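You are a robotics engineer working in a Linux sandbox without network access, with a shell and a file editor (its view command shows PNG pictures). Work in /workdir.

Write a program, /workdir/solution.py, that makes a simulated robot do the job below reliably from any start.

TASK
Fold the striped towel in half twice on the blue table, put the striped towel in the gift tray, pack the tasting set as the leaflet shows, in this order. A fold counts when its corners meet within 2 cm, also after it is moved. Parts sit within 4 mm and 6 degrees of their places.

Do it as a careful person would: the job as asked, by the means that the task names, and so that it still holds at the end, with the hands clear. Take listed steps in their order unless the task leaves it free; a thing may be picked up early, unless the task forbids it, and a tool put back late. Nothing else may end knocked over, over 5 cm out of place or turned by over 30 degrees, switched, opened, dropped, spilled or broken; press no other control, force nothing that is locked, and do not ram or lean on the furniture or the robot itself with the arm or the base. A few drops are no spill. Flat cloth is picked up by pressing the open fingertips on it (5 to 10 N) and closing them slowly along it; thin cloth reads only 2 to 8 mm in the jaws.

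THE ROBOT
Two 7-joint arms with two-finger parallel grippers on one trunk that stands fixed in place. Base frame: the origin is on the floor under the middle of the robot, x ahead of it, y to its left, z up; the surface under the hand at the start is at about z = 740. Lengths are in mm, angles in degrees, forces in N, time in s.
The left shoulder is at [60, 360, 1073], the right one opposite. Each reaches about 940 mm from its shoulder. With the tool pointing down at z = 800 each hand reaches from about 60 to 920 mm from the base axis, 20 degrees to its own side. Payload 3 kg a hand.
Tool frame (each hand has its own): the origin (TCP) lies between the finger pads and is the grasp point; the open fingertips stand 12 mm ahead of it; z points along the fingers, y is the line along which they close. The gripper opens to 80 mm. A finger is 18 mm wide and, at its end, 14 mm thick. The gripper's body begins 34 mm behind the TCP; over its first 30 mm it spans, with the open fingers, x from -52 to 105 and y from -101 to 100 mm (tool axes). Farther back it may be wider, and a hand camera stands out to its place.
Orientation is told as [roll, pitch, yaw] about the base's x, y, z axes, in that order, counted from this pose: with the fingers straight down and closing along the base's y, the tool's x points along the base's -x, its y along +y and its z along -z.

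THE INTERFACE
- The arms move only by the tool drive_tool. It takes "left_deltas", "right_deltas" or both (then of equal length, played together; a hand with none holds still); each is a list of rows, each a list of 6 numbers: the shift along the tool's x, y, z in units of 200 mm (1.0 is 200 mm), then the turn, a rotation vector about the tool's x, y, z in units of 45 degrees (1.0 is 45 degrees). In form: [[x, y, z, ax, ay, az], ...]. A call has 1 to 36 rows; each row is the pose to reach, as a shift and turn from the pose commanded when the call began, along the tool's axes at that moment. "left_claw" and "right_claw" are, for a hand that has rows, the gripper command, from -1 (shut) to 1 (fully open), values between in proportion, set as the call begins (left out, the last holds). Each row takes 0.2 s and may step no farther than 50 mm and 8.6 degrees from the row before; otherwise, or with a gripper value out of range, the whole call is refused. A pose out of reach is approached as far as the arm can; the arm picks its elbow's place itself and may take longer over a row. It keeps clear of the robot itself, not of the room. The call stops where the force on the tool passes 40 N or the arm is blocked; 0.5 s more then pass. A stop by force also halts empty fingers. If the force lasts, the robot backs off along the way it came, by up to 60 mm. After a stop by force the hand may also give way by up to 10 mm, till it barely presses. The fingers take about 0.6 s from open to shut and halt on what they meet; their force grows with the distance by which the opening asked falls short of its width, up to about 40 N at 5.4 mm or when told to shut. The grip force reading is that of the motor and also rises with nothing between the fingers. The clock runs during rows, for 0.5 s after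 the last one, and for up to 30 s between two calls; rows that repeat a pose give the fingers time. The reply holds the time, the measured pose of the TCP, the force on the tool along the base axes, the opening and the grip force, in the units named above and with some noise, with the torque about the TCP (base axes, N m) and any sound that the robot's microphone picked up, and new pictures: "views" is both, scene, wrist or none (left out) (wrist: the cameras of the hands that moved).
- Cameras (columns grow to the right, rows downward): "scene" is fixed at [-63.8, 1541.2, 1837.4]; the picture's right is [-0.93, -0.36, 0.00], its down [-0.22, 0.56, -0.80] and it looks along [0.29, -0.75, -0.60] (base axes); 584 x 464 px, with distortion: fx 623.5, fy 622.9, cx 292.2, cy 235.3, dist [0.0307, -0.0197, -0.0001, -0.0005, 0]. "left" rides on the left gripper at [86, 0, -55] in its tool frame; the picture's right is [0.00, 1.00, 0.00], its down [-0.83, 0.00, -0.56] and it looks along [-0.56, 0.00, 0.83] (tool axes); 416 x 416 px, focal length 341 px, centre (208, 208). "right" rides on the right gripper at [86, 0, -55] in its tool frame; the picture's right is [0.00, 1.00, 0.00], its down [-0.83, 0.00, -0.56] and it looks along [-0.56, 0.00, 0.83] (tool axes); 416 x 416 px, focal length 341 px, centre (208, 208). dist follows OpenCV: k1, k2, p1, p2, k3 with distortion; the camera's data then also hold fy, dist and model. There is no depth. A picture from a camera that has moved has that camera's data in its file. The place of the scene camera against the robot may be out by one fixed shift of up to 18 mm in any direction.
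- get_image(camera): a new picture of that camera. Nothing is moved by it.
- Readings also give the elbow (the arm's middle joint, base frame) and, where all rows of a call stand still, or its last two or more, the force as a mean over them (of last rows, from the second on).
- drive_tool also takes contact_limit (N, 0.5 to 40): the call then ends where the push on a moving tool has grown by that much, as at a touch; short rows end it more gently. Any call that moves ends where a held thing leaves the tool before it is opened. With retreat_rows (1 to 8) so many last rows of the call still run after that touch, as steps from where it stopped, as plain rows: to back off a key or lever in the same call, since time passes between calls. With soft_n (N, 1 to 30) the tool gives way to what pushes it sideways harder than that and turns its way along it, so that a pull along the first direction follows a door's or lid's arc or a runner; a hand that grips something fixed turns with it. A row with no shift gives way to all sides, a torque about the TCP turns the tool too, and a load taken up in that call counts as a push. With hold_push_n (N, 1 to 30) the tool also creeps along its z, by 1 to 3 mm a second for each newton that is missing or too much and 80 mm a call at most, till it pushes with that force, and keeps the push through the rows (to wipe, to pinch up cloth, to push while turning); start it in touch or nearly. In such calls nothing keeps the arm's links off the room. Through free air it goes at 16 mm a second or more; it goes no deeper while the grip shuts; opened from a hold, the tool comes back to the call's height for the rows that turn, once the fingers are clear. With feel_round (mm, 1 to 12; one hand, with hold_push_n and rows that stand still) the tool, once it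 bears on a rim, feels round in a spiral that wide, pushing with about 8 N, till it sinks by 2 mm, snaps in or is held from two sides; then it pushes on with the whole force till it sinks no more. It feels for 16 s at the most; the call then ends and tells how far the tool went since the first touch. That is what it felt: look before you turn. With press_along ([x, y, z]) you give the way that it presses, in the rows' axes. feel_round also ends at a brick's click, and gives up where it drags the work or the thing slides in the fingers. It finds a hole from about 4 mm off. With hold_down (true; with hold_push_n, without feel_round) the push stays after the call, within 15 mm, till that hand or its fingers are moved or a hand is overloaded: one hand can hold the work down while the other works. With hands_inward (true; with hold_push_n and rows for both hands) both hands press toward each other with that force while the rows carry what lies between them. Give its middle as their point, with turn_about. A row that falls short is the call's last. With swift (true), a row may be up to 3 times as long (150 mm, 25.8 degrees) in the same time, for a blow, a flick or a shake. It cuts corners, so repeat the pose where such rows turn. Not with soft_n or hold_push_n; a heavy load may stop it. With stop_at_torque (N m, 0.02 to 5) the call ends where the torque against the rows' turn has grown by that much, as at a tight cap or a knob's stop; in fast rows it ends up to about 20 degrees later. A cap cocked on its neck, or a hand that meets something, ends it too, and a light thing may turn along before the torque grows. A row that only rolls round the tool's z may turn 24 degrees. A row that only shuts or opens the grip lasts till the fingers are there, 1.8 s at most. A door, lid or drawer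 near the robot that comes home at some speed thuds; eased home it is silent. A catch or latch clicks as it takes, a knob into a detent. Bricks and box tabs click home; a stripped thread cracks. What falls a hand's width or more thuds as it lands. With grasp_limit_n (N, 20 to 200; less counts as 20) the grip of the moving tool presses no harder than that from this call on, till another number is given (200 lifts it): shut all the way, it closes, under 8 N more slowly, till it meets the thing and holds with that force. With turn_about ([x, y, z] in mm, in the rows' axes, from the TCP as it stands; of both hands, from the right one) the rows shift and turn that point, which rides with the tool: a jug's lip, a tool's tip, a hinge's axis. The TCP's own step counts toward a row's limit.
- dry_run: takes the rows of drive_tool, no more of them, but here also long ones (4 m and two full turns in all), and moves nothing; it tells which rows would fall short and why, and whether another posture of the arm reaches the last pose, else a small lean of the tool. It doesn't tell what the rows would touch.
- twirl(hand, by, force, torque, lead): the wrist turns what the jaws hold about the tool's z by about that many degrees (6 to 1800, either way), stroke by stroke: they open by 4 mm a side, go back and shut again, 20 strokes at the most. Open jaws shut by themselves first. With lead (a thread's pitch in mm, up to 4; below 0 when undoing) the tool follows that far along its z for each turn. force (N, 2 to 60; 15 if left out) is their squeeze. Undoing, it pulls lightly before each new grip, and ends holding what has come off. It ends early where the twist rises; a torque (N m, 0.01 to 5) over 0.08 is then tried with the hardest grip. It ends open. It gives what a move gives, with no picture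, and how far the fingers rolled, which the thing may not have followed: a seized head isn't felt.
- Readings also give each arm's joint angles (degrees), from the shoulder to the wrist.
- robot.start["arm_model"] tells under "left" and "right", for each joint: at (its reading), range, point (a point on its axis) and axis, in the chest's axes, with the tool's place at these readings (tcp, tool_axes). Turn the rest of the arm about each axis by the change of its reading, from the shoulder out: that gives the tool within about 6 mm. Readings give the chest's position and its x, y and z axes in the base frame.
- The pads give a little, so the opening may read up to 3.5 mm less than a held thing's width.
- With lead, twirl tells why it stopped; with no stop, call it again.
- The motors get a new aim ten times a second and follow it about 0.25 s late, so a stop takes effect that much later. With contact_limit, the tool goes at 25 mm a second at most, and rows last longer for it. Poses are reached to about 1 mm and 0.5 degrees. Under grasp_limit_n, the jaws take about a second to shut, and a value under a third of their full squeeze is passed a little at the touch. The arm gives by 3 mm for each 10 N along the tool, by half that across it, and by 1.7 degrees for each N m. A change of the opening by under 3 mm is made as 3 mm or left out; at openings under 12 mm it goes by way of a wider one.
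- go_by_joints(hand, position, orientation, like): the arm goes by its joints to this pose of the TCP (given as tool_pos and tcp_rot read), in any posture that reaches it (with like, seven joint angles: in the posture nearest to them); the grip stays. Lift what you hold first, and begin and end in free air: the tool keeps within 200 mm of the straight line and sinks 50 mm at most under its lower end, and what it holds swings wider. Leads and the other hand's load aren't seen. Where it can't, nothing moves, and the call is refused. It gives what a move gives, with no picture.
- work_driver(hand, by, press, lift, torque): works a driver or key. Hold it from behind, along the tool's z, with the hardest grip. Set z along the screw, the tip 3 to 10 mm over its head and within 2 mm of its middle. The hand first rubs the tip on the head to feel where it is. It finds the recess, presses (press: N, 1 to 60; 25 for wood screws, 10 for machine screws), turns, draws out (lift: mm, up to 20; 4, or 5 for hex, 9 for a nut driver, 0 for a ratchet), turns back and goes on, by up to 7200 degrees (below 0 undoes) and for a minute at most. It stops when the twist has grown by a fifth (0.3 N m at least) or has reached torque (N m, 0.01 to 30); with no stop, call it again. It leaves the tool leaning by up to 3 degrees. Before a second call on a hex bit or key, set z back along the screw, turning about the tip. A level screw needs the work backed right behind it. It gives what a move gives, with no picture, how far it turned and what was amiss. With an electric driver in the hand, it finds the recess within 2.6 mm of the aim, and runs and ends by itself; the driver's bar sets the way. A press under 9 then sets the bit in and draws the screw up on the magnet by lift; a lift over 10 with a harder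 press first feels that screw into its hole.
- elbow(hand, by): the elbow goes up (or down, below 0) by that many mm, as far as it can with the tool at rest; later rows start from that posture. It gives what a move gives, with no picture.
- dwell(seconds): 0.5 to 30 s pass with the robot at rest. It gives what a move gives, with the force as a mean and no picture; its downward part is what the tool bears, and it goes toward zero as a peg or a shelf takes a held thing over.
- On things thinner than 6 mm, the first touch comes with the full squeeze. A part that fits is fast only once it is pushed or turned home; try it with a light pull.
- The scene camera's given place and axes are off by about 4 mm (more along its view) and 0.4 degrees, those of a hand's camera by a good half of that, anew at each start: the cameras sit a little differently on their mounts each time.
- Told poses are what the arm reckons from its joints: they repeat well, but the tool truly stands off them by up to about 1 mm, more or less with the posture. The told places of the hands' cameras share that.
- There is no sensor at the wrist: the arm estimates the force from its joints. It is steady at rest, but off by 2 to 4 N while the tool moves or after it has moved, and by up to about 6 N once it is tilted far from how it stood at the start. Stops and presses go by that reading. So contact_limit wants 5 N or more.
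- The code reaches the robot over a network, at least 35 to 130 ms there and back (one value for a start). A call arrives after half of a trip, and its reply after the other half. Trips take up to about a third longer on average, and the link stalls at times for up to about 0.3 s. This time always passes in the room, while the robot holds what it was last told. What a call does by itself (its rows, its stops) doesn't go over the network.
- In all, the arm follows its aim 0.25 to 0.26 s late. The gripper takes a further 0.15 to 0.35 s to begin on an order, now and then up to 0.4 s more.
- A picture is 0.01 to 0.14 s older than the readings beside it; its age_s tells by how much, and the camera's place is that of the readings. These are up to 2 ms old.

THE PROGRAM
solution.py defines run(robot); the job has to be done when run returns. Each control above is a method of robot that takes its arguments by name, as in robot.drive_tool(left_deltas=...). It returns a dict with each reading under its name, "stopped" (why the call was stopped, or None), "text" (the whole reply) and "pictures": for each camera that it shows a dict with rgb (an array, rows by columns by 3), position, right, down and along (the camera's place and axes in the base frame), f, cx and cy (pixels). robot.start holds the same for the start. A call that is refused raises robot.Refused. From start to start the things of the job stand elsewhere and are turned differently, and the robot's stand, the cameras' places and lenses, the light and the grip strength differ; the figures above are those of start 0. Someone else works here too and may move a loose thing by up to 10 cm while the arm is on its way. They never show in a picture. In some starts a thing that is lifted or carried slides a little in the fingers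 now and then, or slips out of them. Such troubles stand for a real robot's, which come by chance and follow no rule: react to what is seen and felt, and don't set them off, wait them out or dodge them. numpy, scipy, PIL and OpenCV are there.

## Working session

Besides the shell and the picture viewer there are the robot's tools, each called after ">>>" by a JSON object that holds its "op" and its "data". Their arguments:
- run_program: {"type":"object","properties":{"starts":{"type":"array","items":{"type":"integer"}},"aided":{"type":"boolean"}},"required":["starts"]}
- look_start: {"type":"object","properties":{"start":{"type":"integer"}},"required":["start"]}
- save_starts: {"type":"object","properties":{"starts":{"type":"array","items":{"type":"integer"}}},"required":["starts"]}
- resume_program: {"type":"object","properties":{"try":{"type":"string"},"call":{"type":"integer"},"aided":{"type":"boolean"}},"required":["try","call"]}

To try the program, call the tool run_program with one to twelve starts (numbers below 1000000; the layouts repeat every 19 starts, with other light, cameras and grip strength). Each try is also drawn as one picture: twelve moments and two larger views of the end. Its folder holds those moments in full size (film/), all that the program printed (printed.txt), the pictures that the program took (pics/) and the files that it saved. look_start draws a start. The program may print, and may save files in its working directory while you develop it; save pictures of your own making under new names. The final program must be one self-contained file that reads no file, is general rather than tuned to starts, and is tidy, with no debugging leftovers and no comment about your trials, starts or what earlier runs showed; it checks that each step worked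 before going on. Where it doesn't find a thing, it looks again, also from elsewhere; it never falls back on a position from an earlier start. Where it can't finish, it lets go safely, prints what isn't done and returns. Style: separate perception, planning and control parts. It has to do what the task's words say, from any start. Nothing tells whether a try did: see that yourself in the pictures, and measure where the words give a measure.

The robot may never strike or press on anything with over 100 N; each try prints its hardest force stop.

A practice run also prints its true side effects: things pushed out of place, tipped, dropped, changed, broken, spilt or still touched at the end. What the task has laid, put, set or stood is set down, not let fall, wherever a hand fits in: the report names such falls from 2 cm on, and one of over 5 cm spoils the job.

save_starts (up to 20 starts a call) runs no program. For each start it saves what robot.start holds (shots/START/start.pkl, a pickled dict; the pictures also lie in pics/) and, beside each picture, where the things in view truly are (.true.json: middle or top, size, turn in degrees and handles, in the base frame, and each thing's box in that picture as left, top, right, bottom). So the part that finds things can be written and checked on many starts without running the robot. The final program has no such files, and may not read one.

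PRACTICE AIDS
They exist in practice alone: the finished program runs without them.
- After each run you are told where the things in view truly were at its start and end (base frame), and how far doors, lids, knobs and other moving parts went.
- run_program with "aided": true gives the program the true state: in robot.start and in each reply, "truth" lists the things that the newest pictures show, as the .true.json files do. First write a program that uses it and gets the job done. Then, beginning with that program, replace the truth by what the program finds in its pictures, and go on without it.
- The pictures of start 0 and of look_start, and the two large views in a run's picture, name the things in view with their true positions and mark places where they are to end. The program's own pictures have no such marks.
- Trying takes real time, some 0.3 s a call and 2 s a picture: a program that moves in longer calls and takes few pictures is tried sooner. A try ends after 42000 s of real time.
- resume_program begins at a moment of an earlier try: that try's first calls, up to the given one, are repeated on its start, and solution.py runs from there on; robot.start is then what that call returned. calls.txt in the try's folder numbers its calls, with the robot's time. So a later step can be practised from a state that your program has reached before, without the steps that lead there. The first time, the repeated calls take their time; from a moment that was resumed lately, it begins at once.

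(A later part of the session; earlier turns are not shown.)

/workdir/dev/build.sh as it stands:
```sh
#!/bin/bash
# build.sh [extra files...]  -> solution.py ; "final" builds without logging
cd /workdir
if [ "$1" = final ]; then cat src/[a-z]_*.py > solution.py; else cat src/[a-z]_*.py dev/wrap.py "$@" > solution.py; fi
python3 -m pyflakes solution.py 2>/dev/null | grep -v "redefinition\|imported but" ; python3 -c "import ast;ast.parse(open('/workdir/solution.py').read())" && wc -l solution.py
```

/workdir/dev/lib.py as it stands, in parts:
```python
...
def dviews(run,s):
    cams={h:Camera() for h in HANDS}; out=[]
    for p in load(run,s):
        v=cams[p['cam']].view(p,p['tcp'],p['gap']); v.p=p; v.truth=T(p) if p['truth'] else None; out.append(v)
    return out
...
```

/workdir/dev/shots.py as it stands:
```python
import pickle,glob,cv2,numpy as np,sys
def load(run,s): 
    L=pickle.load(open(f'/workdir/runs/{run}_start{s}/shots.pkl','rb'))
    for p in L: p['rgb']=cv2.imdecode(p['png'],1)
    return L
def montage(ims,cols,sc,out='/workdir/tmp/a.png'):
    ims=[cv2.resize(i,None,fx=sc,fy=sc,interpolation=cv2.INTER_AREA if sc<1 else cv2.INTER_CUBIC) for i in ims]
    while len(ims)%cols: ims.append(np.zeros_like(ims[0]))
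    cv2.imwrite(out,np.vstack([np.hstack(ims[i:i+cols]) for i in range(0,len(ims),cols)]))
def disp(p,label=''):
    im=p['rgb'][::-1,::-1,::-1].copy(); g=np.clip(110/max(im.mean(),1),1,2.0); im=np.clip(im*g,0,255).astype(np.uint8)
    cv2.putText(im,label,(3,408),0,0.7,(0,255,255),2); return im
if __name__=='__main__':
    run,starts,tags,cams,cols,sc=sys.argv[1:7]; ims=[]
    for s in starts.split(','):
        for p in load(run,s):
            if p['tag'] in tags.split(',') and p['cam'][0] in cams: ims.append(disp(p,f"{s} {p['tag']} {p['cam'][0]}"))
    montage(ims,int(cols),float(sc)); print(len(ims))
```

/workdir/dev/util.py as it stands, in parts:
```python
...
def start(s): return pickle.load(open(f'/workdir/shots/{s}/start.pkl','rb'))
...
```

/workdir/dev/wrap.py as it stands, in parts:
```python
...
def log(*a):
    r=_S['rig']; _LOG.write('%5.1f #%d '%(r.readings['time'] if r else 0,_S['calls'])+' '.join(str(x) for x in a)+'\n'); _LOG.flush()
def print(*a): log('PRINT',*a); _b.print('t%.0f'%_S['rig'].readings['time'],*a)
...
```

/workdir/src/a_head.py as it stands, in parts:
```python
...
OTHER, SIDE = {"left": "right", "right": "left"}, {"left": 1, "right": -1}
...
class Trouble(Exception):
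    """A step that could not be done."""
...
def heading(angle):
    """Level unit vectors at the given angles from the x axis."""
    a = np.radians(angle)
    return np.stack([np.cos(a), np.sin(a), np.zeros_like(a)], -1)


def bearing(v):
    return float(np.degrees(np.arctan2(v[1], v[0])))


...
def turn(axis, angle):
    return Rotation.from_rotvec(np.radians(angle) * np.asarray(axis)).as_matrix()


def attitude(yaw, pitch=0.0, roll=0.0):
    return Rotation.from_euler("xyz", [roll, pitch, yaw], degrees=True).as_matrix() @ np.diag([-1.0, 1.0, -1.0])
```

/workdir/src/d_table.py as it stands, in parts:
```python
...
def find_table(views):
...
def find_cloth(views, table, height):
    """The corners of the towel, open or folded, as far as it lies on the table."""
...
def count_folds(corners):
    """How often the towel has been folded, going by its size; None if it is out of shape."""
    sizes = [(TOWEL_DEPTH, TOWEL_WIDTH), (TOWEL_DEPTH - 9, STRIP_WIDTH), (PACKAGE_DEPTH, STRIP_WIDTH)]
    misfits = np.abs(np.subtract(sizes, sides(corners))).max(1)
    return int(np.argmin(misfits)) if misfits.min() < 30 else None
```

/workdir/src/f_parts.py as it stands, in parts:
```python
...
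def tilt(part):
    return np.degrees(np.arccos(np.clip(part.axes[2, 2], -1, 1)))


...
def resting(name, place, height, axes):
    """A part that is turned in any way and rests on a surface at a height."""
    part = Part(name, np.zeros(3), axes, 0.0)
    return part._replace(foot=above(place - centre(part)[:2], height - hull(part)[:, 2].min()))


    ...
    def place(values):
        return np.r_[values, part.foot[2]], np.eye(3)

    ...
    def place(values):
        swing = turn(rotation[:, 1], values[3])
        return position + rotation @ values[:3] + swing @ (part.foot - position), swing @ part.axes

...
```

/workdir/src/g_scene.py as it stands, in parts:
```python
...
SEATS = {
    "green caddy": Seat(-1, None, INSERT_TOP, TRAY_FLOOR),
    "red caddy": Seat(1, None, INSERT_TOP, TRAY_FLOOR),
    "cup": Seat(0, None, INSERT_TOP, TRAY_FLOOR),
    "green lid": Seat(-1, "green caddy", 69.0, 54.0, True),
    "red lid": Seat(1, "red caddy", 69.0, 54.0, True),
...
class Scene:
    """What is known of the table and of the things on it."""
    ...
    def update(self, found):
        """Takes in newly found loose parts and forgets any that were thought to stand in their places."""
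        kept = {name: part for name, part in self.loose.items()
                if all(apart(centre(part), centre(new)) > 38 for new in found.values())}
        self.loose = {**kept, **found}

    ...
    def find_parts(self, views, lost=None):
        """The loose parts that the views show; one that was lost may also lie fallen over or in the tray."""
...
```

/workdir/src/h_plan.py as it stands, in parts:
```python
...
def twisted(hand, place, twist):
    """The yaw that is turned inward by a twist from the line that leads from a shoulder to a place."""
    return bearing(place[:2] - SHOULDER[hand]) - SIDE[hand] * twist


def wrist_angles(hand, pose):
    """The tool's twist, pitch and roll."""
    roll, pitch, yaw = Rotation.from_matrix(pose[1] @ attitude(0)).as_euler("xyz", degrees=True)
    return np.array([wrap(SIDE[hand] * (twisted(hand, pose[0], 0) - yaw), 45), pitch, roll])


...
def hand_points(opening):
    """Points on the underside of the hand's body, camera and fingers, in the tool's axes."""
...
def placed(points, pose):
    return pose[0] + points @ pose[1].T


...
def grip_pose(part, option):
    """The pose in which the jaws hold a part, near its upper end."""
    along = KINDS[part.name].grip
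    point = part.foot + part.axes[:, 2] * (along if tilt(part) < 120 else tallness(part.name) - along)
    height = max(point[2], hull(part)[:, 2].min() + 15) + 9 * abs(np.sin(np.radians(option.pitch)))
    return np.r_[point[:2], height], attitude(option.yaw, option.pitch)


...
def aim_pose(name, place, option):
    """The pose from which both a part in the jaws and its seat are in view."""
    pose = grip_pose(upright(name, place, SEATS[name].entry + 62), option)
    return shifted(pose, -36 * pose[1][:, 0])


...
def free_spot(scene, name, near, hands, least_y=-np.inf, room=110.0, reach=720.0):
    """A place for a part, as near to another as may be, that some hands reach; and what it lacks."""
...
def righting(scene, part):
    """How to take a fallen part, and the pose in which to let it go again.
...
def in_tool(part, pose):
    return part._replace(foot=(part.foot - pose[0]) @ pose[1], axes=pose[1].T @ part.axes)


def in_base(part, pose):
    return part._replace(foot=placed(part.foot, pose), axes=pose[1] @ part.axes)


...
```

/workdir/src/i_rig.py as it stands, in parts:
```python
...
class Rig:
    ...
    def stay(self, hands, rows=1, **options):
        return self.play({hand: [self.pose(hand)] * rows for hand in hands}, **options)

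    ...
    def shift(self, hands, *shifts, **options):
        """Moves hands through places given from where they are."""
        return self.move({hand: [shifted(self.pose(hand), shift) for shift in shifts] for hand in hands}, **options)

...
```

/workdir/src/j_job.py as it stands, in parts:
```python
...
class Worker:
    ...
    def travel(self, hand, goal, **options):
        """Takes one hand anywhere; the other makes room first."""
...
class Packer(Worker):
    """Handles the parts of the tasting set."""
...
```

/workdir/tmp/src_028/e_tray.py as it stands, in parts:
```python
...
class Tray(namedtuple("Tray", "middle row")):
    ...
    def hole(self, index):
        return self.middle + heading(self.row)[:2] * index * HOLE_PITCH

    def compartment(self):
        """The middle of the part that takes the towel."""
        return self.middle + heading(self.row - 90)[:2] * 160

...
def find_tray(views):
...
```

```bash
cd /workdir; cat > dev/x_drop.py <<'E'
_insert=Packer.insert; _SAB={}
def _sab(s,option):
    rig,hand=s.rig,option.hand; name=s.held[hand].name
    if not _SAB:
        rng=np.random.default_rng(int(abs(rig.robot.start['left_tool_pos'][1])*10)+SEED); _SAB['rng']=rng
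        for n in rng.choice(list(SEATS),3,replace=False): _SAB[n]=rng.choice(KINDS_OF_DROP)
    kind=_SAB.pop(name,None); rng=_SAB['rng']
    if kind is None: return _insert(s,option)
    log('SABOTAGE',name,kind); held=s.held[hand]; sc=s.scene
    def at(place,height,rot): return resting(name,place[:2],height,rot@held.axes).foot-rot@held.foot,rot
    if kind=='aim': s.travel(hand,aim_pose(name,sc.tray.hole(SEATS[name].hole),option))
    elif kind=='towel': p=sc.tray.compartment()+rng.uniform(-50,50,2); s.travel(hand,at(p,55,attitude(twisted(hand,p,0),rng.uniform(0,30))))
    elif kind=='rim': p=sc.tray.compartment()+heading(sc.tray.row)[:2]*104*np.sign(heading(sc.tray.row)[1]); s.travel(hand,at(p,44,attitude(twisted(hand,p,0),option.pitch)))
    else:
        p=free_spot(sc,name,np.array([500,SIDE[hand]*100.]),[hand],room=150,reach=560)[0]
        s.travel(hand,at(p,35 if kind=='side' else 90,attitude(twisted(hand,p,rng.uniform(-40,40)),option.pitch+(60 if 'lid' not in name else 85))))
    rig.stay([hand],3,jaws=75); rig.shift([hand],Z*40); rig.stay([hand],jaws=0)
    raise Trouble('sabotage')
Packer.insert=_sab
SEED=0; KINDS_OF_DROP=['aim','towel','rim','side','side','high']
E
dev/build.sh dev/x_drop.py; python3 - <<'E'
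exec(open('/workdir/dev/lib.py').read())
import time
V=dviews('024',15); S=[v for v in V if 'survey' in v.p['tag']]
tb=find_table(S); sc=Scene(S,tb,find_tray(S),find_cloth(S,tb,2)); t=time.time(); sc.loose=sc.find_parts(S); print(time.time()-t, count_folds(sc.towel))
W=[v for v in V if 'watch/find' in v.p['tag']]; print([(v.p['call'],v.p['tag']) for v in W])
for k in range(0,len(W)-1,2):
  for n in ('green caddy','red lid','cup lid'):
    t=time.time(); f=sc.find_parts(W[k:k+2],n); print(n,round(time.time()-t,1),[(p.name,p.foot.round().tolist(),round(tilt(p)),round(p.score,2)) for p in f.values()])
  print([(o['name'],o['centre']) for o in W[k].truth if 'size' in o and o['size'][0]<60]); break
for n,a in(('cup',90),('red lid',180),('cup lid',143),('infuser',79),('red caddy',180)):
  for yaw in (0,100,180):
    p=resting(n,np.array([500,-50.]),0,turn(Z,yaw)@turn(Y,a)); sc2=Scene.__new__(Scene); sc2.__dict__.update(sc.__dict__); sc2.loose={**sc.loose,n:p}
    t=time.time(); g,l=righting(sc2,p); h=in_tool(p,grip_pose(p,g)); q=in_base(h,l)
    print(n,yaw,g.hand,round(g.yaw),g.pitch,round(g.cost),'land',l[0].round(),wrist_angles(g.hand,l).round(),'tilt',round(tilt(q)),round(bearing(q.axes[:,2])),'low',[round(placed(hand_points(54),P)[:,2].min()-740) for P in (grip_pose(p,g),l)],round(time.time()-t,1))
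E
```

```text
1803 solution.py
3.34737229347229 0
[(32, 'watch/find/keep_at'), (34, 'watch/find/keep_at'), (237, 'watch/find/keep_at'), (239, 'watch/find/keep_at')]
green caddy 3.8 [('cup lid', [328.0, 198.0, 740.0], 0, np.float64(0.88)), ('cup', [586.0, 168.0, 740.0], 0, np.float64(0.78)), ('green lid', [405.0, 245.0, 740.0], 0, np.float64(0.76)), ('red lid', [380.0, 120.0, 740.0], 0, np.float64(0.75)), ('green caddy', [528.0, 275.0, 740.0], 0, np.float64(0.73)), ('red caddy', [284.0, 110.0, 740.0], 0, np.float64(0.7)), ('infuser', [644.0, 420.0, 740.0], 0, np.float64(0.46))]
red lid 3.4 [('cup lid', [328.0, 198.0, 740.0], 0, np.float64(0.88)), ('cup', [586.0, 168.0, 740.0], 0, np.float64(0.78)), ('green lid', [405.0, 245.0, 740.0], 0, np.float64(0.76)), ('red lid', [380.0, 120.0, 740.0], 0, np.float64(0.75)), ('green caddy', [528.0, 275.0, 740.0], 0, np.float64(0.73)), ('red caddy', [284.0, 110.0, 740.0], 0, np.float64(0.7)), ('infuser', [644.0, 420.0, 740.0], 0, np.float64(0.46))]
cup lid 3.6 [('cup lid', [328.0, 198.0, 740.0], 0, np.float64(0.88)), ('cup', [586.0, 168.0, 740.0], 0, np.float64(0.78)), ('green lid', [405.0, 245.0, 740.0], 0, np.float64(0.76)), ('red lid', [380.0, 120.0, 740.0], 0, np.float64(0.75)), ('green caddy', [528.0, 275.0, 740.0], 0, np.float64(0.73)), ('red caddy', [284.0, 110.0, 740.0], 0, np.float64(0.7)), ('infuser', [644.0, 420.0, 740.0], 0, np.float64(0.46))]
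[('tea caddy', [528.0, 276.0, 772.0]), ('tea caddy', [282.0, 110.0, 772.0]), ('tasting cup', [584.0, 169.0, 765.0]), ('cup infuser', [653.0, -71.0, 760.0]), ('cup lid', [328.0, 199.0, 752.0]), ('caddy lid', [405.0, 247.0, 749.0]), ('caddy lid', [380.0, 121.0, 749.0])]
cup 0 right 0 47 20 land [471. -50. 786.] [  0. -33.   0.] tilt 10 37 low [17, 24] 0.0
cup 100 left 280 0 0 land [485. -59. 766.] [180.   0.   0.] tilt 90 -45 low [14, 14] 0.0
cup 180 right 360 0 1 land [505. -20. 766.] [180.   0.   0.] tilt 90 37 low [14, 14] 0.0
red lid 0 right 60 47 19 land [482. -38. 770.] [  0. -33.  -0.] tilt 100 37 low [6, 8] 0.2
red lid 100 right 60 47 19 land [482. -38. 770.] [  0. -33.  -0.] tilt 100 37 low [6, 8] 0.2
red lid 180 right 60 47 19 land [482. -38. 770.] [  0. -33.  -0.] tilt 100 37 low [6, 8] 0.2
cup lid 0 right 0 47 20 land [461. -58. 762.] [  0. -33.   0.] tilt 63 37 low [15, 1] 0.0
cup lid 100 left 280 0 0 land [469. -43. 764.] [180.   0.   0.] tilt 143 -45 low [12, 12] 0.0
cup lid 180 right 360 0 1 land [487. -34. 764.] [180.   0.   0.] tilt 143 37 low [12, 12] 0.0
infuser 0 right 0 47 20 land [469. -52. 784.] [  0. -33.   0.] tilt 1 -143 low [19, 23] 0.0
infuser 100 left 280 0 0 land [490. -64. 768.] [180.   0.   0.] tilt 79 -45 low [16, 16] 0.0
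infuser 180 right 360 0 1 land [529. -35. 768.] [180.   0.   0.] tilt 79 35 low [16, 16] 0.0
red caddy 0 right 60 47 19 land [473. -45. 774.] [  0. -33.  -0.] tilt 100 37 low [41, 12] 0.2
red caddy 100 right 60 47 19 land [473. -45. 774.] [  0. -33.  -0.] tilt 100 37 low [41, 12] 0.2
red caddy 180 right 60 47 19 land [473. -45. 774.] [  0. -33.  -0.] tilt 100 37 low [41, 12] 0.2
```

```bash
cd /workdir && wc -l src/* && cat src/a_head.py src/b_view.py src/c_fit.py src/d_table.py
```

```text
   64 src/a_head.py
   64 src/b_view.py
  117 src/c_fit.py
  117 src/d_table.py
   70 src/e_tray.py
  236 src/f_parts.py
   96 src/g_scene.py
  407 src/h_plan.py
  110 src/i_rig.py
  420 src/j_job.py
 1701 total
"""Fold the striped towel twice, lay it in the gift tray and pack the tasting set.

Lengths are in mm and angles in degrees, in the robot's base frame. A pose is a pair
(position, rotation matrix). The file has four parts: perception, planning, control, the job.
"""
from collections import namedtuple
from contextlib import suppress

import cv2
import numpy as np
from scipy.optimize import minimize
from scipy.spatial.transform import Rotation

X, Y, Z = np.eye(3)
HANDS = ("left", "right")
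OTHER, SIDE = {"left": "right", "right": "left"}, {"left": 1, "right": -1}
SHOULDER = {"left": np.array([60.0, 360.0]), "right": np.array([60.0, -360.0])}
TABLE = 740.0
CAMERA_AT, CAMERA_ALONG = np.array([86.0, 0.0, -55.0]), np.array([-0.5615, 0.0, 0.8275])


class Trouble(Exception):
    """A step that could not be done."""


def norm(v):
    return np.linalg.norm(v, axis=-1)


def unit(v):
    return v / norm(v)[..., None]


def heading(angle):
    """Level unit vectors at the given angles from the x axis."""
    a = np.radians(angle)
    return np.stack([np.cos(a), np.sin(a), np.zeros_like(a)], -1)


def bearing(v):
    return float(np.degrees(np.arctan2(v[1], v[0])))


def wrap(angle, middle=0.0, period=360.0):
    return (angle - middle + period / 2) % period - period / 2 + middle


def above(point, height):
    """The point at a height over the table."""
    return np.array([point[0], point[1], TABLE + height])


def apart(a, b):
    """Level distance."""
    return norm(np.asarray(a)[..., :2] - np.asarray(b)[..., :2])


def turn(axis, angle):
    return Rotation.from_rotvec(np.radians(angle) * np.asarray(axis)).as_matrix()


def attitude(yaw, pitch=0.0, roll=0.0):
    return Rotation.from_euler("xyz", [roll, pitch, yaw], degrees=True).as_matrix() @ np.diag([-1.0, 1.0, -1.0])


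# ======================================================================================
# Perception
# ======================================================================================

TABLE_COLOUR = np.array([0.20, 0.28, 0.39], np.float32)


class View:
    """A hand camera's picture, colour-balanced, with the camera's corrected place."""

    def __init__(self, picture, tool, gap, mount=np.zeros(3), balance=1.0):
        self.tool, self.gap, self.skips_fingers = tool, gap, True
        self.origin = picture["position"] + tool[1] @ mount
        self.axes = np.column_stack([picture["right"], picture["down"], picture["along"]])
        self.focal, self.centre = picture["f"], np.array([picture["cx"], picture["cy"]]) - 0.5
        self.image = cv2.GaussianBlur(np.float32(picture["rgb"]), (0, 0), 0.8) * np.float32(balance)

    def project(self, points):
        local = (points - self.origin) @ self.axes
        return local[..., :2] / np.maximum(local[..., 2:], 1e-3) * self.focal + self.centre

    def shows(self, pixels):
        """Whether pixels lie in the picture and off the fingers."""
        u, v = pixels[..., 0], pixels[..., 1]
        rows, columns = self.image.shape[:2]
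        fingers = (v > 0.715 * rows) & (np.abs(u - self.centre[0]) > 1.55 * self.gap - 10)
        return (u > 1) & (v > 1) & (u < columns - 2) & (v < rows - 2) & ~(fingers & self.skips_fingers)

    def colour(self, pixels):
        """The colours at pixels; NaN where they are not seen."""
        flat = np.float32(np.clip(pixels, -9, 9999)).reshape(-1, 2)
        grid = np.resize(flat, (len(flat) // 1024 + 1, 1024, 2))
        colours = cv2.remap(self.image, grid, None, cv2.INTER_LINEAR).reshape(-1, 3)[:len(flat)]
        return np.where(self.shows(pixels)[..., None], colours.reshape(*pixels.shape[:-1], 3), np.nan)

    def sample(self, points):
        return self.colour(self.project(points))


def tone(colours):
    """Colours as log brightness, redness and blueness."""
    total = colours.sum(-1) + 0.06
    red, green, blue = np.moveaxis(colours, -1, 0)
    return np.stack([np.log(total / 3), (red - green) / total, (blue - green) / total], -1)


def table_balance(view):
    """The gains that give the table, the commonest bluish colour in the view, its usual colour."""
    colours = view.sample(plane_grid((350, 900), (-650, 650), 6, 0)).reshape(-1, 3)
    colours = colours[colours.min(-1) > 12]
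    logs = np.log(colours)
    tints = logs[:, ::2] - logs[:, 1:2]
    blueness = tints[:, 1] - tints[:, 0]
    chosen = blueness > np.percentile(blueness, 70)
    for _ in range(10):
        chosen = norm(tints - np.median(tints[chosen], 0)) < 0.12
    return TABLE_COLOUR / np.median(colours[chosen], 0)


def plane_grid(xs, ys, step, height):
    x, y = np.meshgrid(np.arange(*xs, step), np.arange(*ys, step), indexing="ij")
    return np.stack([x, y, np.full(x.shape, TABLE + height)], -1)



# ---------------------------------------------------------------- fitting outlines to edges

Fit = namedtuple("Fit", "values support")


def contrast(profiles):
    """Strength of any change of colour along profiles."""
    return norm(np.diff(np.sqrt(profiles), axis=1))


def brightening(profiles):
    return np.diff(np.sqrt(profiles.sum(-1)), axis=1)


def find_edges(view, points, tangents, reach, strength):
    """The strongest edge across an outline near each of its points: pixels, normals, which were found and seen.

    An outline runs anticlockwise as the camera sees it; profiles run from its inside outward.
    """
    pixels = view.project(points)
    normals = unit(view.project(points + tangents) - pixels)[:, ::-1] * [-1, 1]
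    steps = np.arange(-reach - 1, reach + 1.1, 0.5)
    profiles = view.colour(pixels[:, None] + steps[:, None] * normals[:, None])
    seen = ~np.isnan(profiles).any((1, 2))
    middles = steps[:-1] + 0.25
    slopes = cv2.GaussianBlur(np.nan_to_num(strength(profiles)), (5, 1), 1.0)
    peak = np.argmax(slopes * np.exp(-0.5 * (middles / reach) ** 2), 1).clip(1, len(middles) - 2)
    before, at, after = (slopes[np.arange(len(peak)), peak + k] for k in (-1, 0, 1))
    offsets = middles[peak] + (0.25 * (after - before) / np.maximum(2 * at - before - after, 1e-9)).clip(-0.5, 0.5)
    return pixels + offsets[:, None] * normals, normals, seen & (at > 0.007) & (np.abs(offsets) < reach), seen


def fit_outline(views, outline, guess, spread, reaches, strength=contrast):
    """Fits the values that place a thing to the edges in the views, searching ever nearer to its outline.

    outline(values, view) gives its points, their tangents and which of them that view should show.
    """
    values = np.array(guess, float)

    def misses(trial):
        return np.concatenate([((view.project(outline(trial, view)[0][used]) - pixels) * normals).sum(1)
                               for view, used, pixels, normals in matches])

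    for reach in reaches:
        matches, sought = [], 0
        for view in views:
            points, tangents, shown = outline(values, view)
            pixels, normals, found, seen = find_edges(view, points, tangents, reach, strength)
            used = found & shown
            matches.append((view, used, pixels[used], normals[used]))
            sought += (seen & shown).sum()
        errors = misses(values)
        slopes = np.column_stack([misses(values + 0.01 * step) - errors for step in np.diag(spread)]) / 0.01
        change = np.zeros(len(values))
        for soft in np.geomspace(reach, max(reach / 5, 0.7), 6):
            weighted = slopes.T / (1 + ((errors + slopes @ change) / soft) ** 2) ** 2 / 4
            change = -np.linalg.solve(weighted @ slopes + np.eye(len(values)), weighted @ errors + (values - guess) / spread)
        values = values + change * spread
    return Fit(values, (np.abs(misses(values)) < 1.3).sum() / max(sought, 0.3 * shown.sum(), 1))


def ring(radius, height, step=5.0):
    angles = np.arange(0, 360, step)
    return heading(angles) * radius + Z * height, heading(angles + 90)


def line(start, end, count):
    return np.linspace(start, end, count), np.tile(unit(np.subtract(end, start)), (count, 1))


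def joined(curves):
    return tuple(np.concatenate(column) for column in zip(*curves))


# ---------------------------------------------------------------- the camera's place on the hand

PAD_EDGES = np.array([[(8.8, 8.0, 9.7), (8.8, 2.0, 9.7)],
                      [(8.8, 9.3, -5.0), (8.8, 9.3, 8.0)],
                      [(-5.0, 7.9, -5.7), (7.0, 7.9, -5.7)]])


def pad_outline(mount, view):
    """The edges of the two dark finger pads as a camera that is off by the mount would see them."""
    edges = PAD_EDGES + Y * view.gap / 2
    points, tangents = joined(line(*ends, 12) for ends in np.concatenate([edges, edges[:, ::-1] * [1, -1, 1]]))
    position, rotation = view.tool
    return position + (points - mount[..., None, :]) @ rotation.T, tangents @ rotation.T, np.full(len(points), True)


def find_mount(view):
    """How far the camera sits from its told place, along the tool's axes, from where it sees the pads."""
    view.skips_fingers = False
    points, tangents, _ = pad_outline(np.zeros(3), view)
    normals = unit(view.project(points + tangents) - view.project(points))[:, ::-1] * [-1, 1]
    across, along = np.arange(-7, 7.1, 0.5), np.arange(-11, 11.1, 1.0)
    shifts = np.stack(np.meshgrid(across, across, along), -1).reshape(-1, 3) @ view.axes.T @ view.tool[1]
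    pixels = view.project(pad_outline(shifts, view)[0])
    outside, inside = (np.log(view.colour(pixels + side * normals).sum(-1) + 0.05) for side in (2, -2))
    best = shifts[np.argmax(np.nan_to_num(outside - inside).clip(-0.2, 0.5).mean(1))]
    return fit_outline([view], pad_outline, best, [3.0] * 3, (4, 2), brightening)


class Camera:
    """A hand's camera, which learns its colour cast and its place on the mount from its own pictures."""

    def __init__(self):
        self.balance, self.mounts = None, []

    def view(self, picture, tool, gap):
        if self.balance is None:
            self.balance = table_balance(View(picture, tool, gap))
        if 58 < gap < 72 and len(self.mounts) < 9:
            fit = find_mount(View(picture, tool, gap, balance=self.balance))
            self.mounts += [fit.values] * int(fit.support > 0.7)
        return View(picture, tool, gap, np.median(self.mounts or [np.zeros(3)], 0), self.balance)


# ---------------------------------------------------------------- the table and the towel

Table = namedtuple("Table", "edge right left")
CELL, MAP_CORNER = 3.0, np.array([150.0, -840.0])
MAP = plane_grid((MAP_CORNER[0], 1150), (MAP_CORNER[1], 840), CELL, 0)
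TOWEL_DEPTH, TOWEL_WIDTH = 297.0, 395.0
STRIP_WIDTH, PACKAGE_DEPTH = TOWEL_WIDTH / 2, TOWEL_DEPTH / 2


def overhead(views, height=0.0):
    """The tones of a level plane, seen from above, in each view."""
    return np.stack([tone(view.sample(MAP + Z * height)) for view in views])


def blueness(tones):
    return tones[..., 2] - tones[..., 1]


def usually(test, tones):
    """Where a test holds in at least half of the views that see the place."""
    return 2 * test.sum(0) >= np.maximum(np.isfinite(tones[..., 0]).sum(0), 1)


def morph(mask, operation, size):
    width = 2 * int(size / CELL / 2) + 1
    kernel = cv2.getStructuringElement(cv2.MORPH_ELLIPSE, (width, width))
    return cv2.morphologyEx(np.uint8(mask), operation, kernel) > 0


def patches(mask):
    count, labels = cv2.connectedComponents(np.uint8(mask))
    return [labels == label for label in range(1, count)]


def rectangle(mask):
    """The corners of the smallest rectangle round a patch: near left, near right, far right, far left."""
    corners = cv2.boxPoints(cv2.minAreaRect(np.float32(MAP[mask][:, :2]))).astype(float)
    return np.array(sorted(corners, key=lambda corner: wrap(bearing(corner - corners.mean(0)), 270)))


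def sides(corners):
    """Mean depth and width of a quadrangle."""
    lengths = norm(corners - np.roll(corners, -1, 0))
    return lengths[1::2].mean(), lengths[::2].mean()


def onto_table(profiles):
    """Strength of the change to the table's blue along profiles."""
    return np.diff((profiles[..., 2] - profiles[..., 0]).clip(-0.03, 0.25), axis=1)


def bare_table(views):
    """Where some view sees the table's own top."""
    return morph((blueness(overhead(views)) > 0.135).any(0), cv2.MORPH_CLOSE, 15)


def find_table(views):
    top = max(patches(morph(bare_table(views), cv2.MORPH_OPEN, 15)), key=np.sum, default=None)
    if top is None or top.sum() * CELL ** 2 < 1e5:
        return None
    first = np.argmax(top.sum(1) * CELL > 300)
    ys = MAP[0, top[first + 4:first + 100].sum(0) * CELL > 45, 1]
    return measure_edge(views, Table(MAP[first, 0, 0], ys.min(), ys.max()))


def blue_begins(views, x, right, left, height, reaches):
    """The x, near a given one, from which on the table's blue is seen between two values of y."""
    def outline(values, _):
        return *line(above((values[0], right), height), above((values[0], left), height), 120), np.full(120, True)

    return fit_outline(views, outline, [x], [5.0], reaches, onto_table).values[0]


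def measure_edge(views, table):
    """The table with its near edge measured anew."""
    return table._replace(edge=blue_begins(views, *table, 0, (6, 3)))


def on_table(table, points, margin=0.0):
    x, y = points[..., 0], points[..., 1]
    return (x > table.edge + margin) & (y > table.right + margin) & (y < table.left - margin)


def cloth_patch(views, table, height):
    """The striped white patch on the table."""
    tones = overhead(views, height)
    white = usually((tones[..., 0] > -1.15) & (np.abs(blueness(tones) + 0.02) < 0.085), tones) & on_table(table, MAP)
    red = usually((tones[..., 1] > 0.09) & (tones[..., 2] > -0.07), tones) & on_table(table, MAP)
    stripes = red & morph(white, cv2.MORPH_CLOSE, 20)
    sheets = patches(morph(morph(white | stripes, cv2.MORPH_CLOSE, 9), cv2.MORPH_OPEN, 66))
    sheet = max(sheets, key=lambda patch: (patch & stripes).sum(), default=None)
    if sheet is None or (sheet & stripes).sum() * CELL ** 2 < 400:
        return None
    return morph(sheet, cv2.MORPH_DILATE, 15) & (white | red)


def find_cloth(views, table, height):
    """The corners of the towel, open or folded, as far as it lies on the table."""
    def outline(values, _):
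        corners = [above(corner, height) for corner in values.reshape(4, 2)]
        points, tangents = joined(line(0.95 * a + 0.05 * b, 0.05 * a + 0.95 * b, 30)
                                  for a, b in zip(corners, corners[1:] + corners[:1]))
        return points, tangents, np.full(len(points), True)

    patch = cloth_patch(views, table, height)
    if patch is None:
        return None
    return fit_outline(views, outline, rectangle(patch).ravel(), [10.0] * 8, (12, 6, 3), onto_table).values.reshape(4, 2)


def count_folds(corners):
    """How often the towel has been folded, going by its size; None if it is out of shape."""
    sizes = [(TOWEL_DEPTH, TOWEL_WIDTH), (TOWEL_DEPTH - 9, STRIP_WIDTH), (PACKAGE_DEPTH, STRIP_WIDTH)]
    misfits = np.abs(np.subtract(sizes, sides(corners))).max(1)
    return int(np.argmin(misfits)) if misfits.min() < 30 else None
```

```bash
cd /workdir && cat src/e_tray.py src/f_parts.py
```

```text
# ---------------------------------------------------------------- the tray

HOLE_RADIUS, HOLE_PITCH, INSERT_TOP, TRAY_FLOOR = 26.1, 65.6, 20.2, 5.0


class Tray(namedtuple("Tray", "middle row")):
    """The gift tray, by its middle hole and the direction of the row of holes.

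    Seen from above with the holes at the top, the row runs from left to right.
    """

    def hole(self, index):
        return self.middle + heading(self.row)[:2] * index * HOLE_PITCH

    def compartment(self):
        """The middle of the part that takes the towel."""
        return self.middle + heading(self.row - 90)[:2] * 160

    def beyond(self, points, middle, halves):
        local = (points[..., :2] - middle) @ turn(Z, self.row)[:2, :2]
        return (np.abs(local) - halves).max(-1)

    def outside(self, points):
        """How far points lie outside the tray."""
        return self.beyond(points, self.middle + heading(self.row - 90)[:2] * 126, (104, 165))

    def covers(self, points, margin):
        return self.outside(points) < margin

    def contains(self, points, margin):
        """Whether points lie in the compartment."""
        return self.beyond(points, self.compartment(), (99, 126)) < margin


def gilding(profiles):
    """Strength of the rise of the insert's gold along profiles."""
    return np.diff(profiles @ np.array([0.6, 0.4, -0.7]), axis=1)


def hole_outline(values, view):
    """The rim of a hole at x and y, but for where a thin strip of its wall blurs it."""
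    points, tangents = ring(HOLE_RADIUS, INSERT_TOP)
    points = points + above(values, 0)
    rays = points - view.origin
    wall = (unit(rays) * np.cross(tangents, Z)).sum(1) * (INSERT_TOP - TRAY_FLOOR)
    return points, tangents, (wall < 0.3) | (wall > 0.011 * norm(rays))


def insert_outline(values, view):
    """The three holes, from the middle one's x and y and the direction of their row."""
    return joined(hole_outline(Tray(values[:2], values[2]).hole(index), view) for index in (-1, 0, 1))


def find_tray(views):
    tones = overhead(views, INSERT_TOP)
    gold = usually((tones[..., 2] < -0.09) & (tones[..., 1] < -0.62 * tones[..., 2]), tones)
    found = []
    for patch in patches(morph(gold, cv2.MORPH_CLOSE, 60)):
        corners = rectangle(patch)
        depth, width = sides(corners)
        if 170 < max(depth, width) < 230 and 50 < min(depth, width) < 100:
            row = bearing(corners[0] - corners[1 if width > depth else 3])
            found.append(fit_outline(views, insert_outline, [*corners.mean(0), row], [10, 10, 5], (8, 4, 2), gilding))
    best = max(found, key=lambda fit: fit.support, default=None)
    if best is None or best.support < 0.5:
        return None
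    trays = [Tray(best.values[:2], best.values[2] + about) for about in (0, 180)]
    return min(trays, key=lambda tray: np.nanmean(blueness(tones)[:, tray.covers(MAP, -20)] > 0.135))


# ---------------------------------------------------------------- the parts of the tasting set

# A part is a stack of round sections. Each end of one shows discs, as (radius, paint), one over the other.
# Rims are its sharp circles seen from above: (radius, height, 1 or -1 if it gets brighter or darker outward, else 0).
# Skirts are the lower edges seen from the side: (radius, height). The jaws take it at grip, where it is width wide.
# Tilts are those at which it can come to rest when it has fallen over.
Section = namedtuple("Section", "radius low high wall top bottom")
Kind = namedtuple("Kind", "sections rims skirts grip width tilts")
Part = namedtuple("Part", "name foot axes score")
PART_RADIUS = 27.0


def caddy(paint):
    body = Section(25.0, 0, 64, paint + " wall", [(24.4, "tin")], [(25.0, paint)])
    return Kind([body], [(24.4, 64.3, 0)], [(25.0, 2.2)], 50, 50.0, (90, 180))


def caddy_lid(paint):
    body = Section(27.0, 0, 18, paint + " wall", [(26.0, paint), (20.1, "gold"), (18.2, paint)], [(27.0, paint)])
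    return Kind([body], [(18.25, 18.3, 1), (20.1, 18.3, -1), (25.4, 18.0, 0)], [(27.1, 1.1)], 15, 54.0, (90, 180))


KINDS = {
    "green caddy": caddy("green"),
    "red caddy": caddy("red"),
    "cup": Kind([Section(25.5, 0, 50, "china wall", [(25.5, "china"), (22.3, "grey")], [(25.5, "china")])],
                [(22.25, 49.8, 1), (25.5, 49.9, 0)], [(24.9, 3.7)], 41, 51.0, (90, 180)),
    "green lid": caddy_lid("green"),
    "red lid": caddy_lid("red"),
    "infuser": Kind([Section(20.5, 0, 34, "steel wall", [], [(20.5, "steel")]),
                     Section(27.0, 34, 40, "steel wall", [(27.0, "steel"), (17.5, "grey")], [(27.0, "steel")])],
                    [(17.3, 38.9, 1), (27.05, 39.9, 0)], [(27.05, 33.9), (20.5, 2.7)], 43, 54.0, (79, 180)),
    "cup lid": Kind([Section(16.0, 0, 7, "china wall", [], [(16.0, "china")]),
                     Section(27.0, 7, 11, "china", [(27.0, "china")], [(27.0, "china")]),
                     Section(8.2, 11, 25, "china", [(8.2, "china")], [])],
                    [(26.6, 10.6, 0), (8.1, 24.3, 0)], [(26.4, 7.6)], 24, 16.5, (143,)),
}
HULLS = {name: np.concatenate([ring(section.radius, height, 30)[0] for section in kind.sections
                               for height in (section.low, section.high)]) for name, kind in KINDS.items()}

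# A paint's tint lies near a stretch of (redness, blueness), since walls mirror the table; then its brightness.
PAINTS = {
    "table": ((-0.070, 0.100), (-0.095, 0.135), 0.020, (-2.1, -0.8)),
    "green": ((-0.330, -0.190), (-0.130, -0.070), 0.040, (-2.2, -0.7)),
    "green wall": ((-0.330, -0.170), (-0.150, 0.060), 0.035, (-2.4, -1.1)),
    "red": ((0.560, 0.000), (0.120, 0.000), 0.050, (-2.2, -0.5)),
    "red wall": ((0.560, 0.000), (0.020, 0.110), 0.040, (-2.4, -1.1)),
    "gold": ((-0.150, -0.150), (0.250, -0.110), 0.045, (-1.25, -0.4)),
    "tin": ((-0.040, 0.020), (-0.015, 0.020), 0.020, (-2.7, -1.4)),
    "grey": ((-0.025, 0.005), (-0.020, -0.005), 0.016, (-1.9, -0.9)),
    "china": ((-0.085, -0.005), (-0.070, 0.025), 0.016, (-1.15, -0.4)),
    "china wall": ((-0.085, 0.000), (-0.105, 0.100), 0.016, (-1.7, -0.6)),
    "steel": ((-0.030, 0.020), (-0.020, 0.005), 0.015, (-0.7, 0.0)),
    "steel wall": ((-0.025, 0.010), (-0.070, 0.090), 0.015, (-1.7, 0.0)),
    "towel": ((-0.013, -0.011), (-0.003, -0.020), 0.011, (-1.3, -0.3)),
}


def tallness(name):
    return KINDS[name].sections[-1].high


def centre(part):
    return part.foot + part.axes[:, 2] * tallness(part.name) / 2


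def hull(part):
    """Points round the edges of a part."""
    return part.foot + HULLS[part.name] @ part.axes.T


def tilt(part):
    return np.degrees(np.arccos(np.clip(part.axes[2, 2], -1, 1)))


def upright(name, place, height=0.0):
    return Part(name, above(place, height), np.eye(3), 0.0)


def resting(name, place, height, axes):
    """A part that is turned in any way and rests on a surface at a height."""
    part = Part(name, np.zeros(3), axes, 0.0)
    return part._replace(foot=above(place - centre(part)[:2], height - hull(part)[:, 2].min()))


def stances(name, place, height):
    """The ways in which a part may have come to rest at a place."""
    return [resting(name, place, height, turn(Z, yaw) @ turn(Y, angle))
            for angle in (0, *KINDS[name].tilts) for yaw in range(0, 360 if angle % 180 else 1, 30)]


def paint_likeness(view):
    """How much each pixel looks like table or towel, then how much more like each other paint than like table."""
    rows, columns = np.indices(view.image.shape[:2])
    tones = tone(view.colour(np.stack([columns, rows], -1)))
    maps = []
    for start, end, width, (dark, bright) in PAINTS.values():
        stretch, tint = np.float32(np.subtract(end, start)), tones[..., 1:] - np.float32(start)
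        off = norm(tint - (tint @ stretch / (stretch @ stretch)).clip(0, 1)[..., None] * stretch) / width
        maps.append(np.exp(-0.5 * (off ** 2 + ((tones[..., 0] - tones[..., 0].clip(dark, bright)) / 0.2) ** 2)))
    return np.stack([np.maximum(maps[0], 0.8 * maps[-1])] + [likeness - 0.5 * maps[0] for likeness in maps[1:-1]])


def drawing(view, part, step):
    """Pixels, some mm apart, that a part and a band of table round it would cover, and their paints."""
    zoom = (centre(part) - view.origin) @ view.axes[:, 2] / view.focal / step
    size = int(130 / step)
    corner = view.project(centre(part)) - size / 2 / zoom

    def circle(radius, height):
        pixels = view.project(part.foot + ring(radius, height, 20)[0] @ part.axes.T)
        return np.int32((pixels - corner) * zoom * 16)

    canvas = np.zeros((size, size), np.uint8)
    number = list(PAINTS).index
    eye = (view.origin - part.foot) @ part.axes[:, 2]
    for section in sorted(KINDS[part.name].sections, key=lambda each: -abs((each.low + each.high) / 2 - eye)):
        hull = cv2.convexHull(np.vstack([circle(section.radius, section.low), circle(section.radius, section.high)]))
        cv2.fillConvexPoly(canvas, hull, number(section.wall), shift=4)
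        if not section.low < eye < section.high:
            height, discs = (section.high, section.top) if eye > section.low else (section.low, section.bottom)
            for radius, paint in discs:
                cv2.fillConvexPoly(canvas, circle(radius, height), number(paint), shift=4)
    rows, columns = np.nonzero(cv2.distanceTransform(np.uint8(canvas == 0), cv2.DIST_L2, 3) * step < 7.5)
    return corner + np.column_stack([columns, rows]) / zoom, canvas[rows, columns]


def best_match(views, likenesses, part, reach, step):
    """The part moved to where, within reach, the views look most like it."""
    steps = np.arange(-reach, reach + 0.1, step)
    shifts = np.stack(np.meshgrid(steps, steps, [0.0]), -1).reshape(-1, 3)
    total, seen = np.zeros(len(shifts)), np.zeros(len(shifts))
    for view, likeness in zip(views, likenesses):
        moved = view.project(centre(part) + shifts)
        if (centre(part) - view.origin) @ view.axes[:, 2] < 90 or not view.shows(moved).any():
            continue
        pixels, paints = drawing(view, part, min(step, 3.5))
        u, v = np.int32(pixels + (moved - view.project(centre(part)))[:, None] + 0.5).clip(0, likeness.shape[1] - 1).T
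        values, used = likeness[paints[:, None], v, u], np.unique(paints)
        band = paints == 0
        values[band] -= 0.5 * likeness[used[1:, None, None], v[band], u[band]].max(0, initial=0)
        members = np.float32(paints == used[:, None])
        areas, shown = members.sum(1, keepdims=True), members @ np.isfinite(values)
        weights = shown / np.sqrt(areas) / np.sqrt(areas).sum()
        total += (weights * np.sqrt((members @ np.nan_to_num(values) / np.maximum(shown, 1)).clip(0))).sum(0)
        seen += weights.sum(0)
    scores = (total / np.maximum(seen, 0.85)) ** 2
    return part._replace(foot=part.foot + shifts[np.argmax(scores)], score=scores.max())


def refine(views, likenesses, part, reach, step):
    """The best match nearby; a fallen part may also point another way."""
    def turned(angle):
        return part._replace(foot=centre(part) + turn(Z, angle) @ (part.foot - centre(part)), axes=turn(Z, angle) @ part.axes)

    angles = (-14, -7, 0, 7, 14) if 10 < tilt(part) < 170 else (0,)
    return max((best_match(views, likenesses, turned(angle), reach, step) for angle in angles), key=lambda each: each.score)


def recognise(views, guesses, reach, is_possible):
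    """The guesses that the views bear out, best first: each part once, and no two in one place."""
    likenesses = [paint_likeness(view) for view in views]
    rough = [best_match(views, likenesses, guess, reach, 5.0) for guess in guesses]
    rough = sorted(filter(is_possible, rough), key=lambda part: -part.score)
    fine = [refine(views, likenesses, part, 4.5, 1.5) for part in rough[:60] if part.score > 0.3]
    parts = {}
    for part in sorted(fine, key=lambda part: -part.score):
        taken = any(apart(centre(part), centre(other)) < 38 for other in parts.values())
        if part.score > 0.45 and part.name not in parts and not taken:
            parts[part.name] = part
    return parts


def likely_places(views, table):
    """Places, 50 mm apart, near which something small stands out from the table."""
    standing_out = (usually(blueness(tones) < 0.15, tones) for tones in (overhead(views, h) for h in (15, 50)))
    things = np.any([morph(mask, cv2.MORPH_OPEN, 15) & ~morph(mask, cv2.MORPH_OPEN, 110) for mask in standing_out], 0)
    return np.unique(np.round(MAP[things & on_table(table, MAP)][:, :2] / 50), axis=0) * 50


def part_outline(name, foot, axes, view, whole):
    """A part's rims, and with whole also its skirts and flanks: points, tangents, which show, which get brighter."""
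    def curve(points, tangents, shown=True, change=0):
        return points, tangents * (change or 1), np.full(len(points), shown), np.full(len(points), change != 0)

    kind, eye = KINDS[name], (view.origin - foot) @ axes
    curves = [curve(*ring(radius, height), change=change) for radius, height, change in kind.rims]
    for radius, height in kind.skirts if whole else ():
        points, tangents = ring(radius, height)
        curves.append(curve(points, tangents, points[:, :2] @ eye[:2] > 1.5 * radius ** 2))
    body = kind.sections[0]
    for side in (1, -1) if whole and body.high > 30 else ():
        flank = body.radius * heading(bearing(eye) + side * np.degrees(np.arccos(min(body.radius / norm(eye[:2]), 1))))
        curves.append(curve(*line(flank + Z * 6, flank + Z * (body.high - 12), 16)))
    points, tangents, shown, brighter = joined(curves)
    rays = eye - points
    for section in kind.sections:
        for height in (section.low, section.high):
            crossing = points + rays * (height - points[:, 2:]) / rays[:, 2:]
            shown &= (points[:, 2] > section.low - 1) | (norm(crossing[:, :2]) > section.radius + 0.5)
    return foot + points @ axes.T, tangents @ axes.T, shown, brighter


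def fit_part(views, name, place, guess, spread, reaches, whole=False):
    """Fits the values from which place gives a part's foot and axes."""
    brighter = part_outline(name, *place(guess), views[0], whole)[3]
    fit = fit_outline(views, lambda values, view: part_outline(name, *place(values), view, whole)[:3], guess, spread,
                      reaches, lambda profiles: np.where(brighter[:, None], brightening(profiles), contrast(profiles)))
    return Part(name, *place(fit.values), fit.support)


def measure_standing(view, part):
    """The exact place of an upright part; its score is the share of its rims that were found."""
    def place(values):
        return np.r_[values, part.foot[2]], np.eye(3)

    return fit_part([view], part.name, place, part.foot[:2], [5.0, 5.0], (8, 4, 3))


def measure_held(view, part):
    """The exact place of a part in the jaws, which may have slid and turned between the pads."""
    position, rotation = view.tool

    def place(values):
        swing = turn(rotation[:, 1], values[3])
        return position + rotation @ values[:3] + swing @ (part.foot - position), swing @ part.axes

    def fit(guess, spread):
        return fit_part([view], part.name, place, np.array(guess, float), spread, (14, 8, 4, 3), True)

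    firm = fit((0, 0, 0, 0), [1.0, 1.0, 0.7, 1.5])
    slid = max((fit((x, 0, z, swing), [3, 1, 3, 5]) for x in (0, -6, 6, -12, 12) for z in (0, 6, 12, -5) for swing in (0, -12, 12)),
               key=lambda each: each.score)
    return slid if slid.score > firm.score + 0.22 else firm
```

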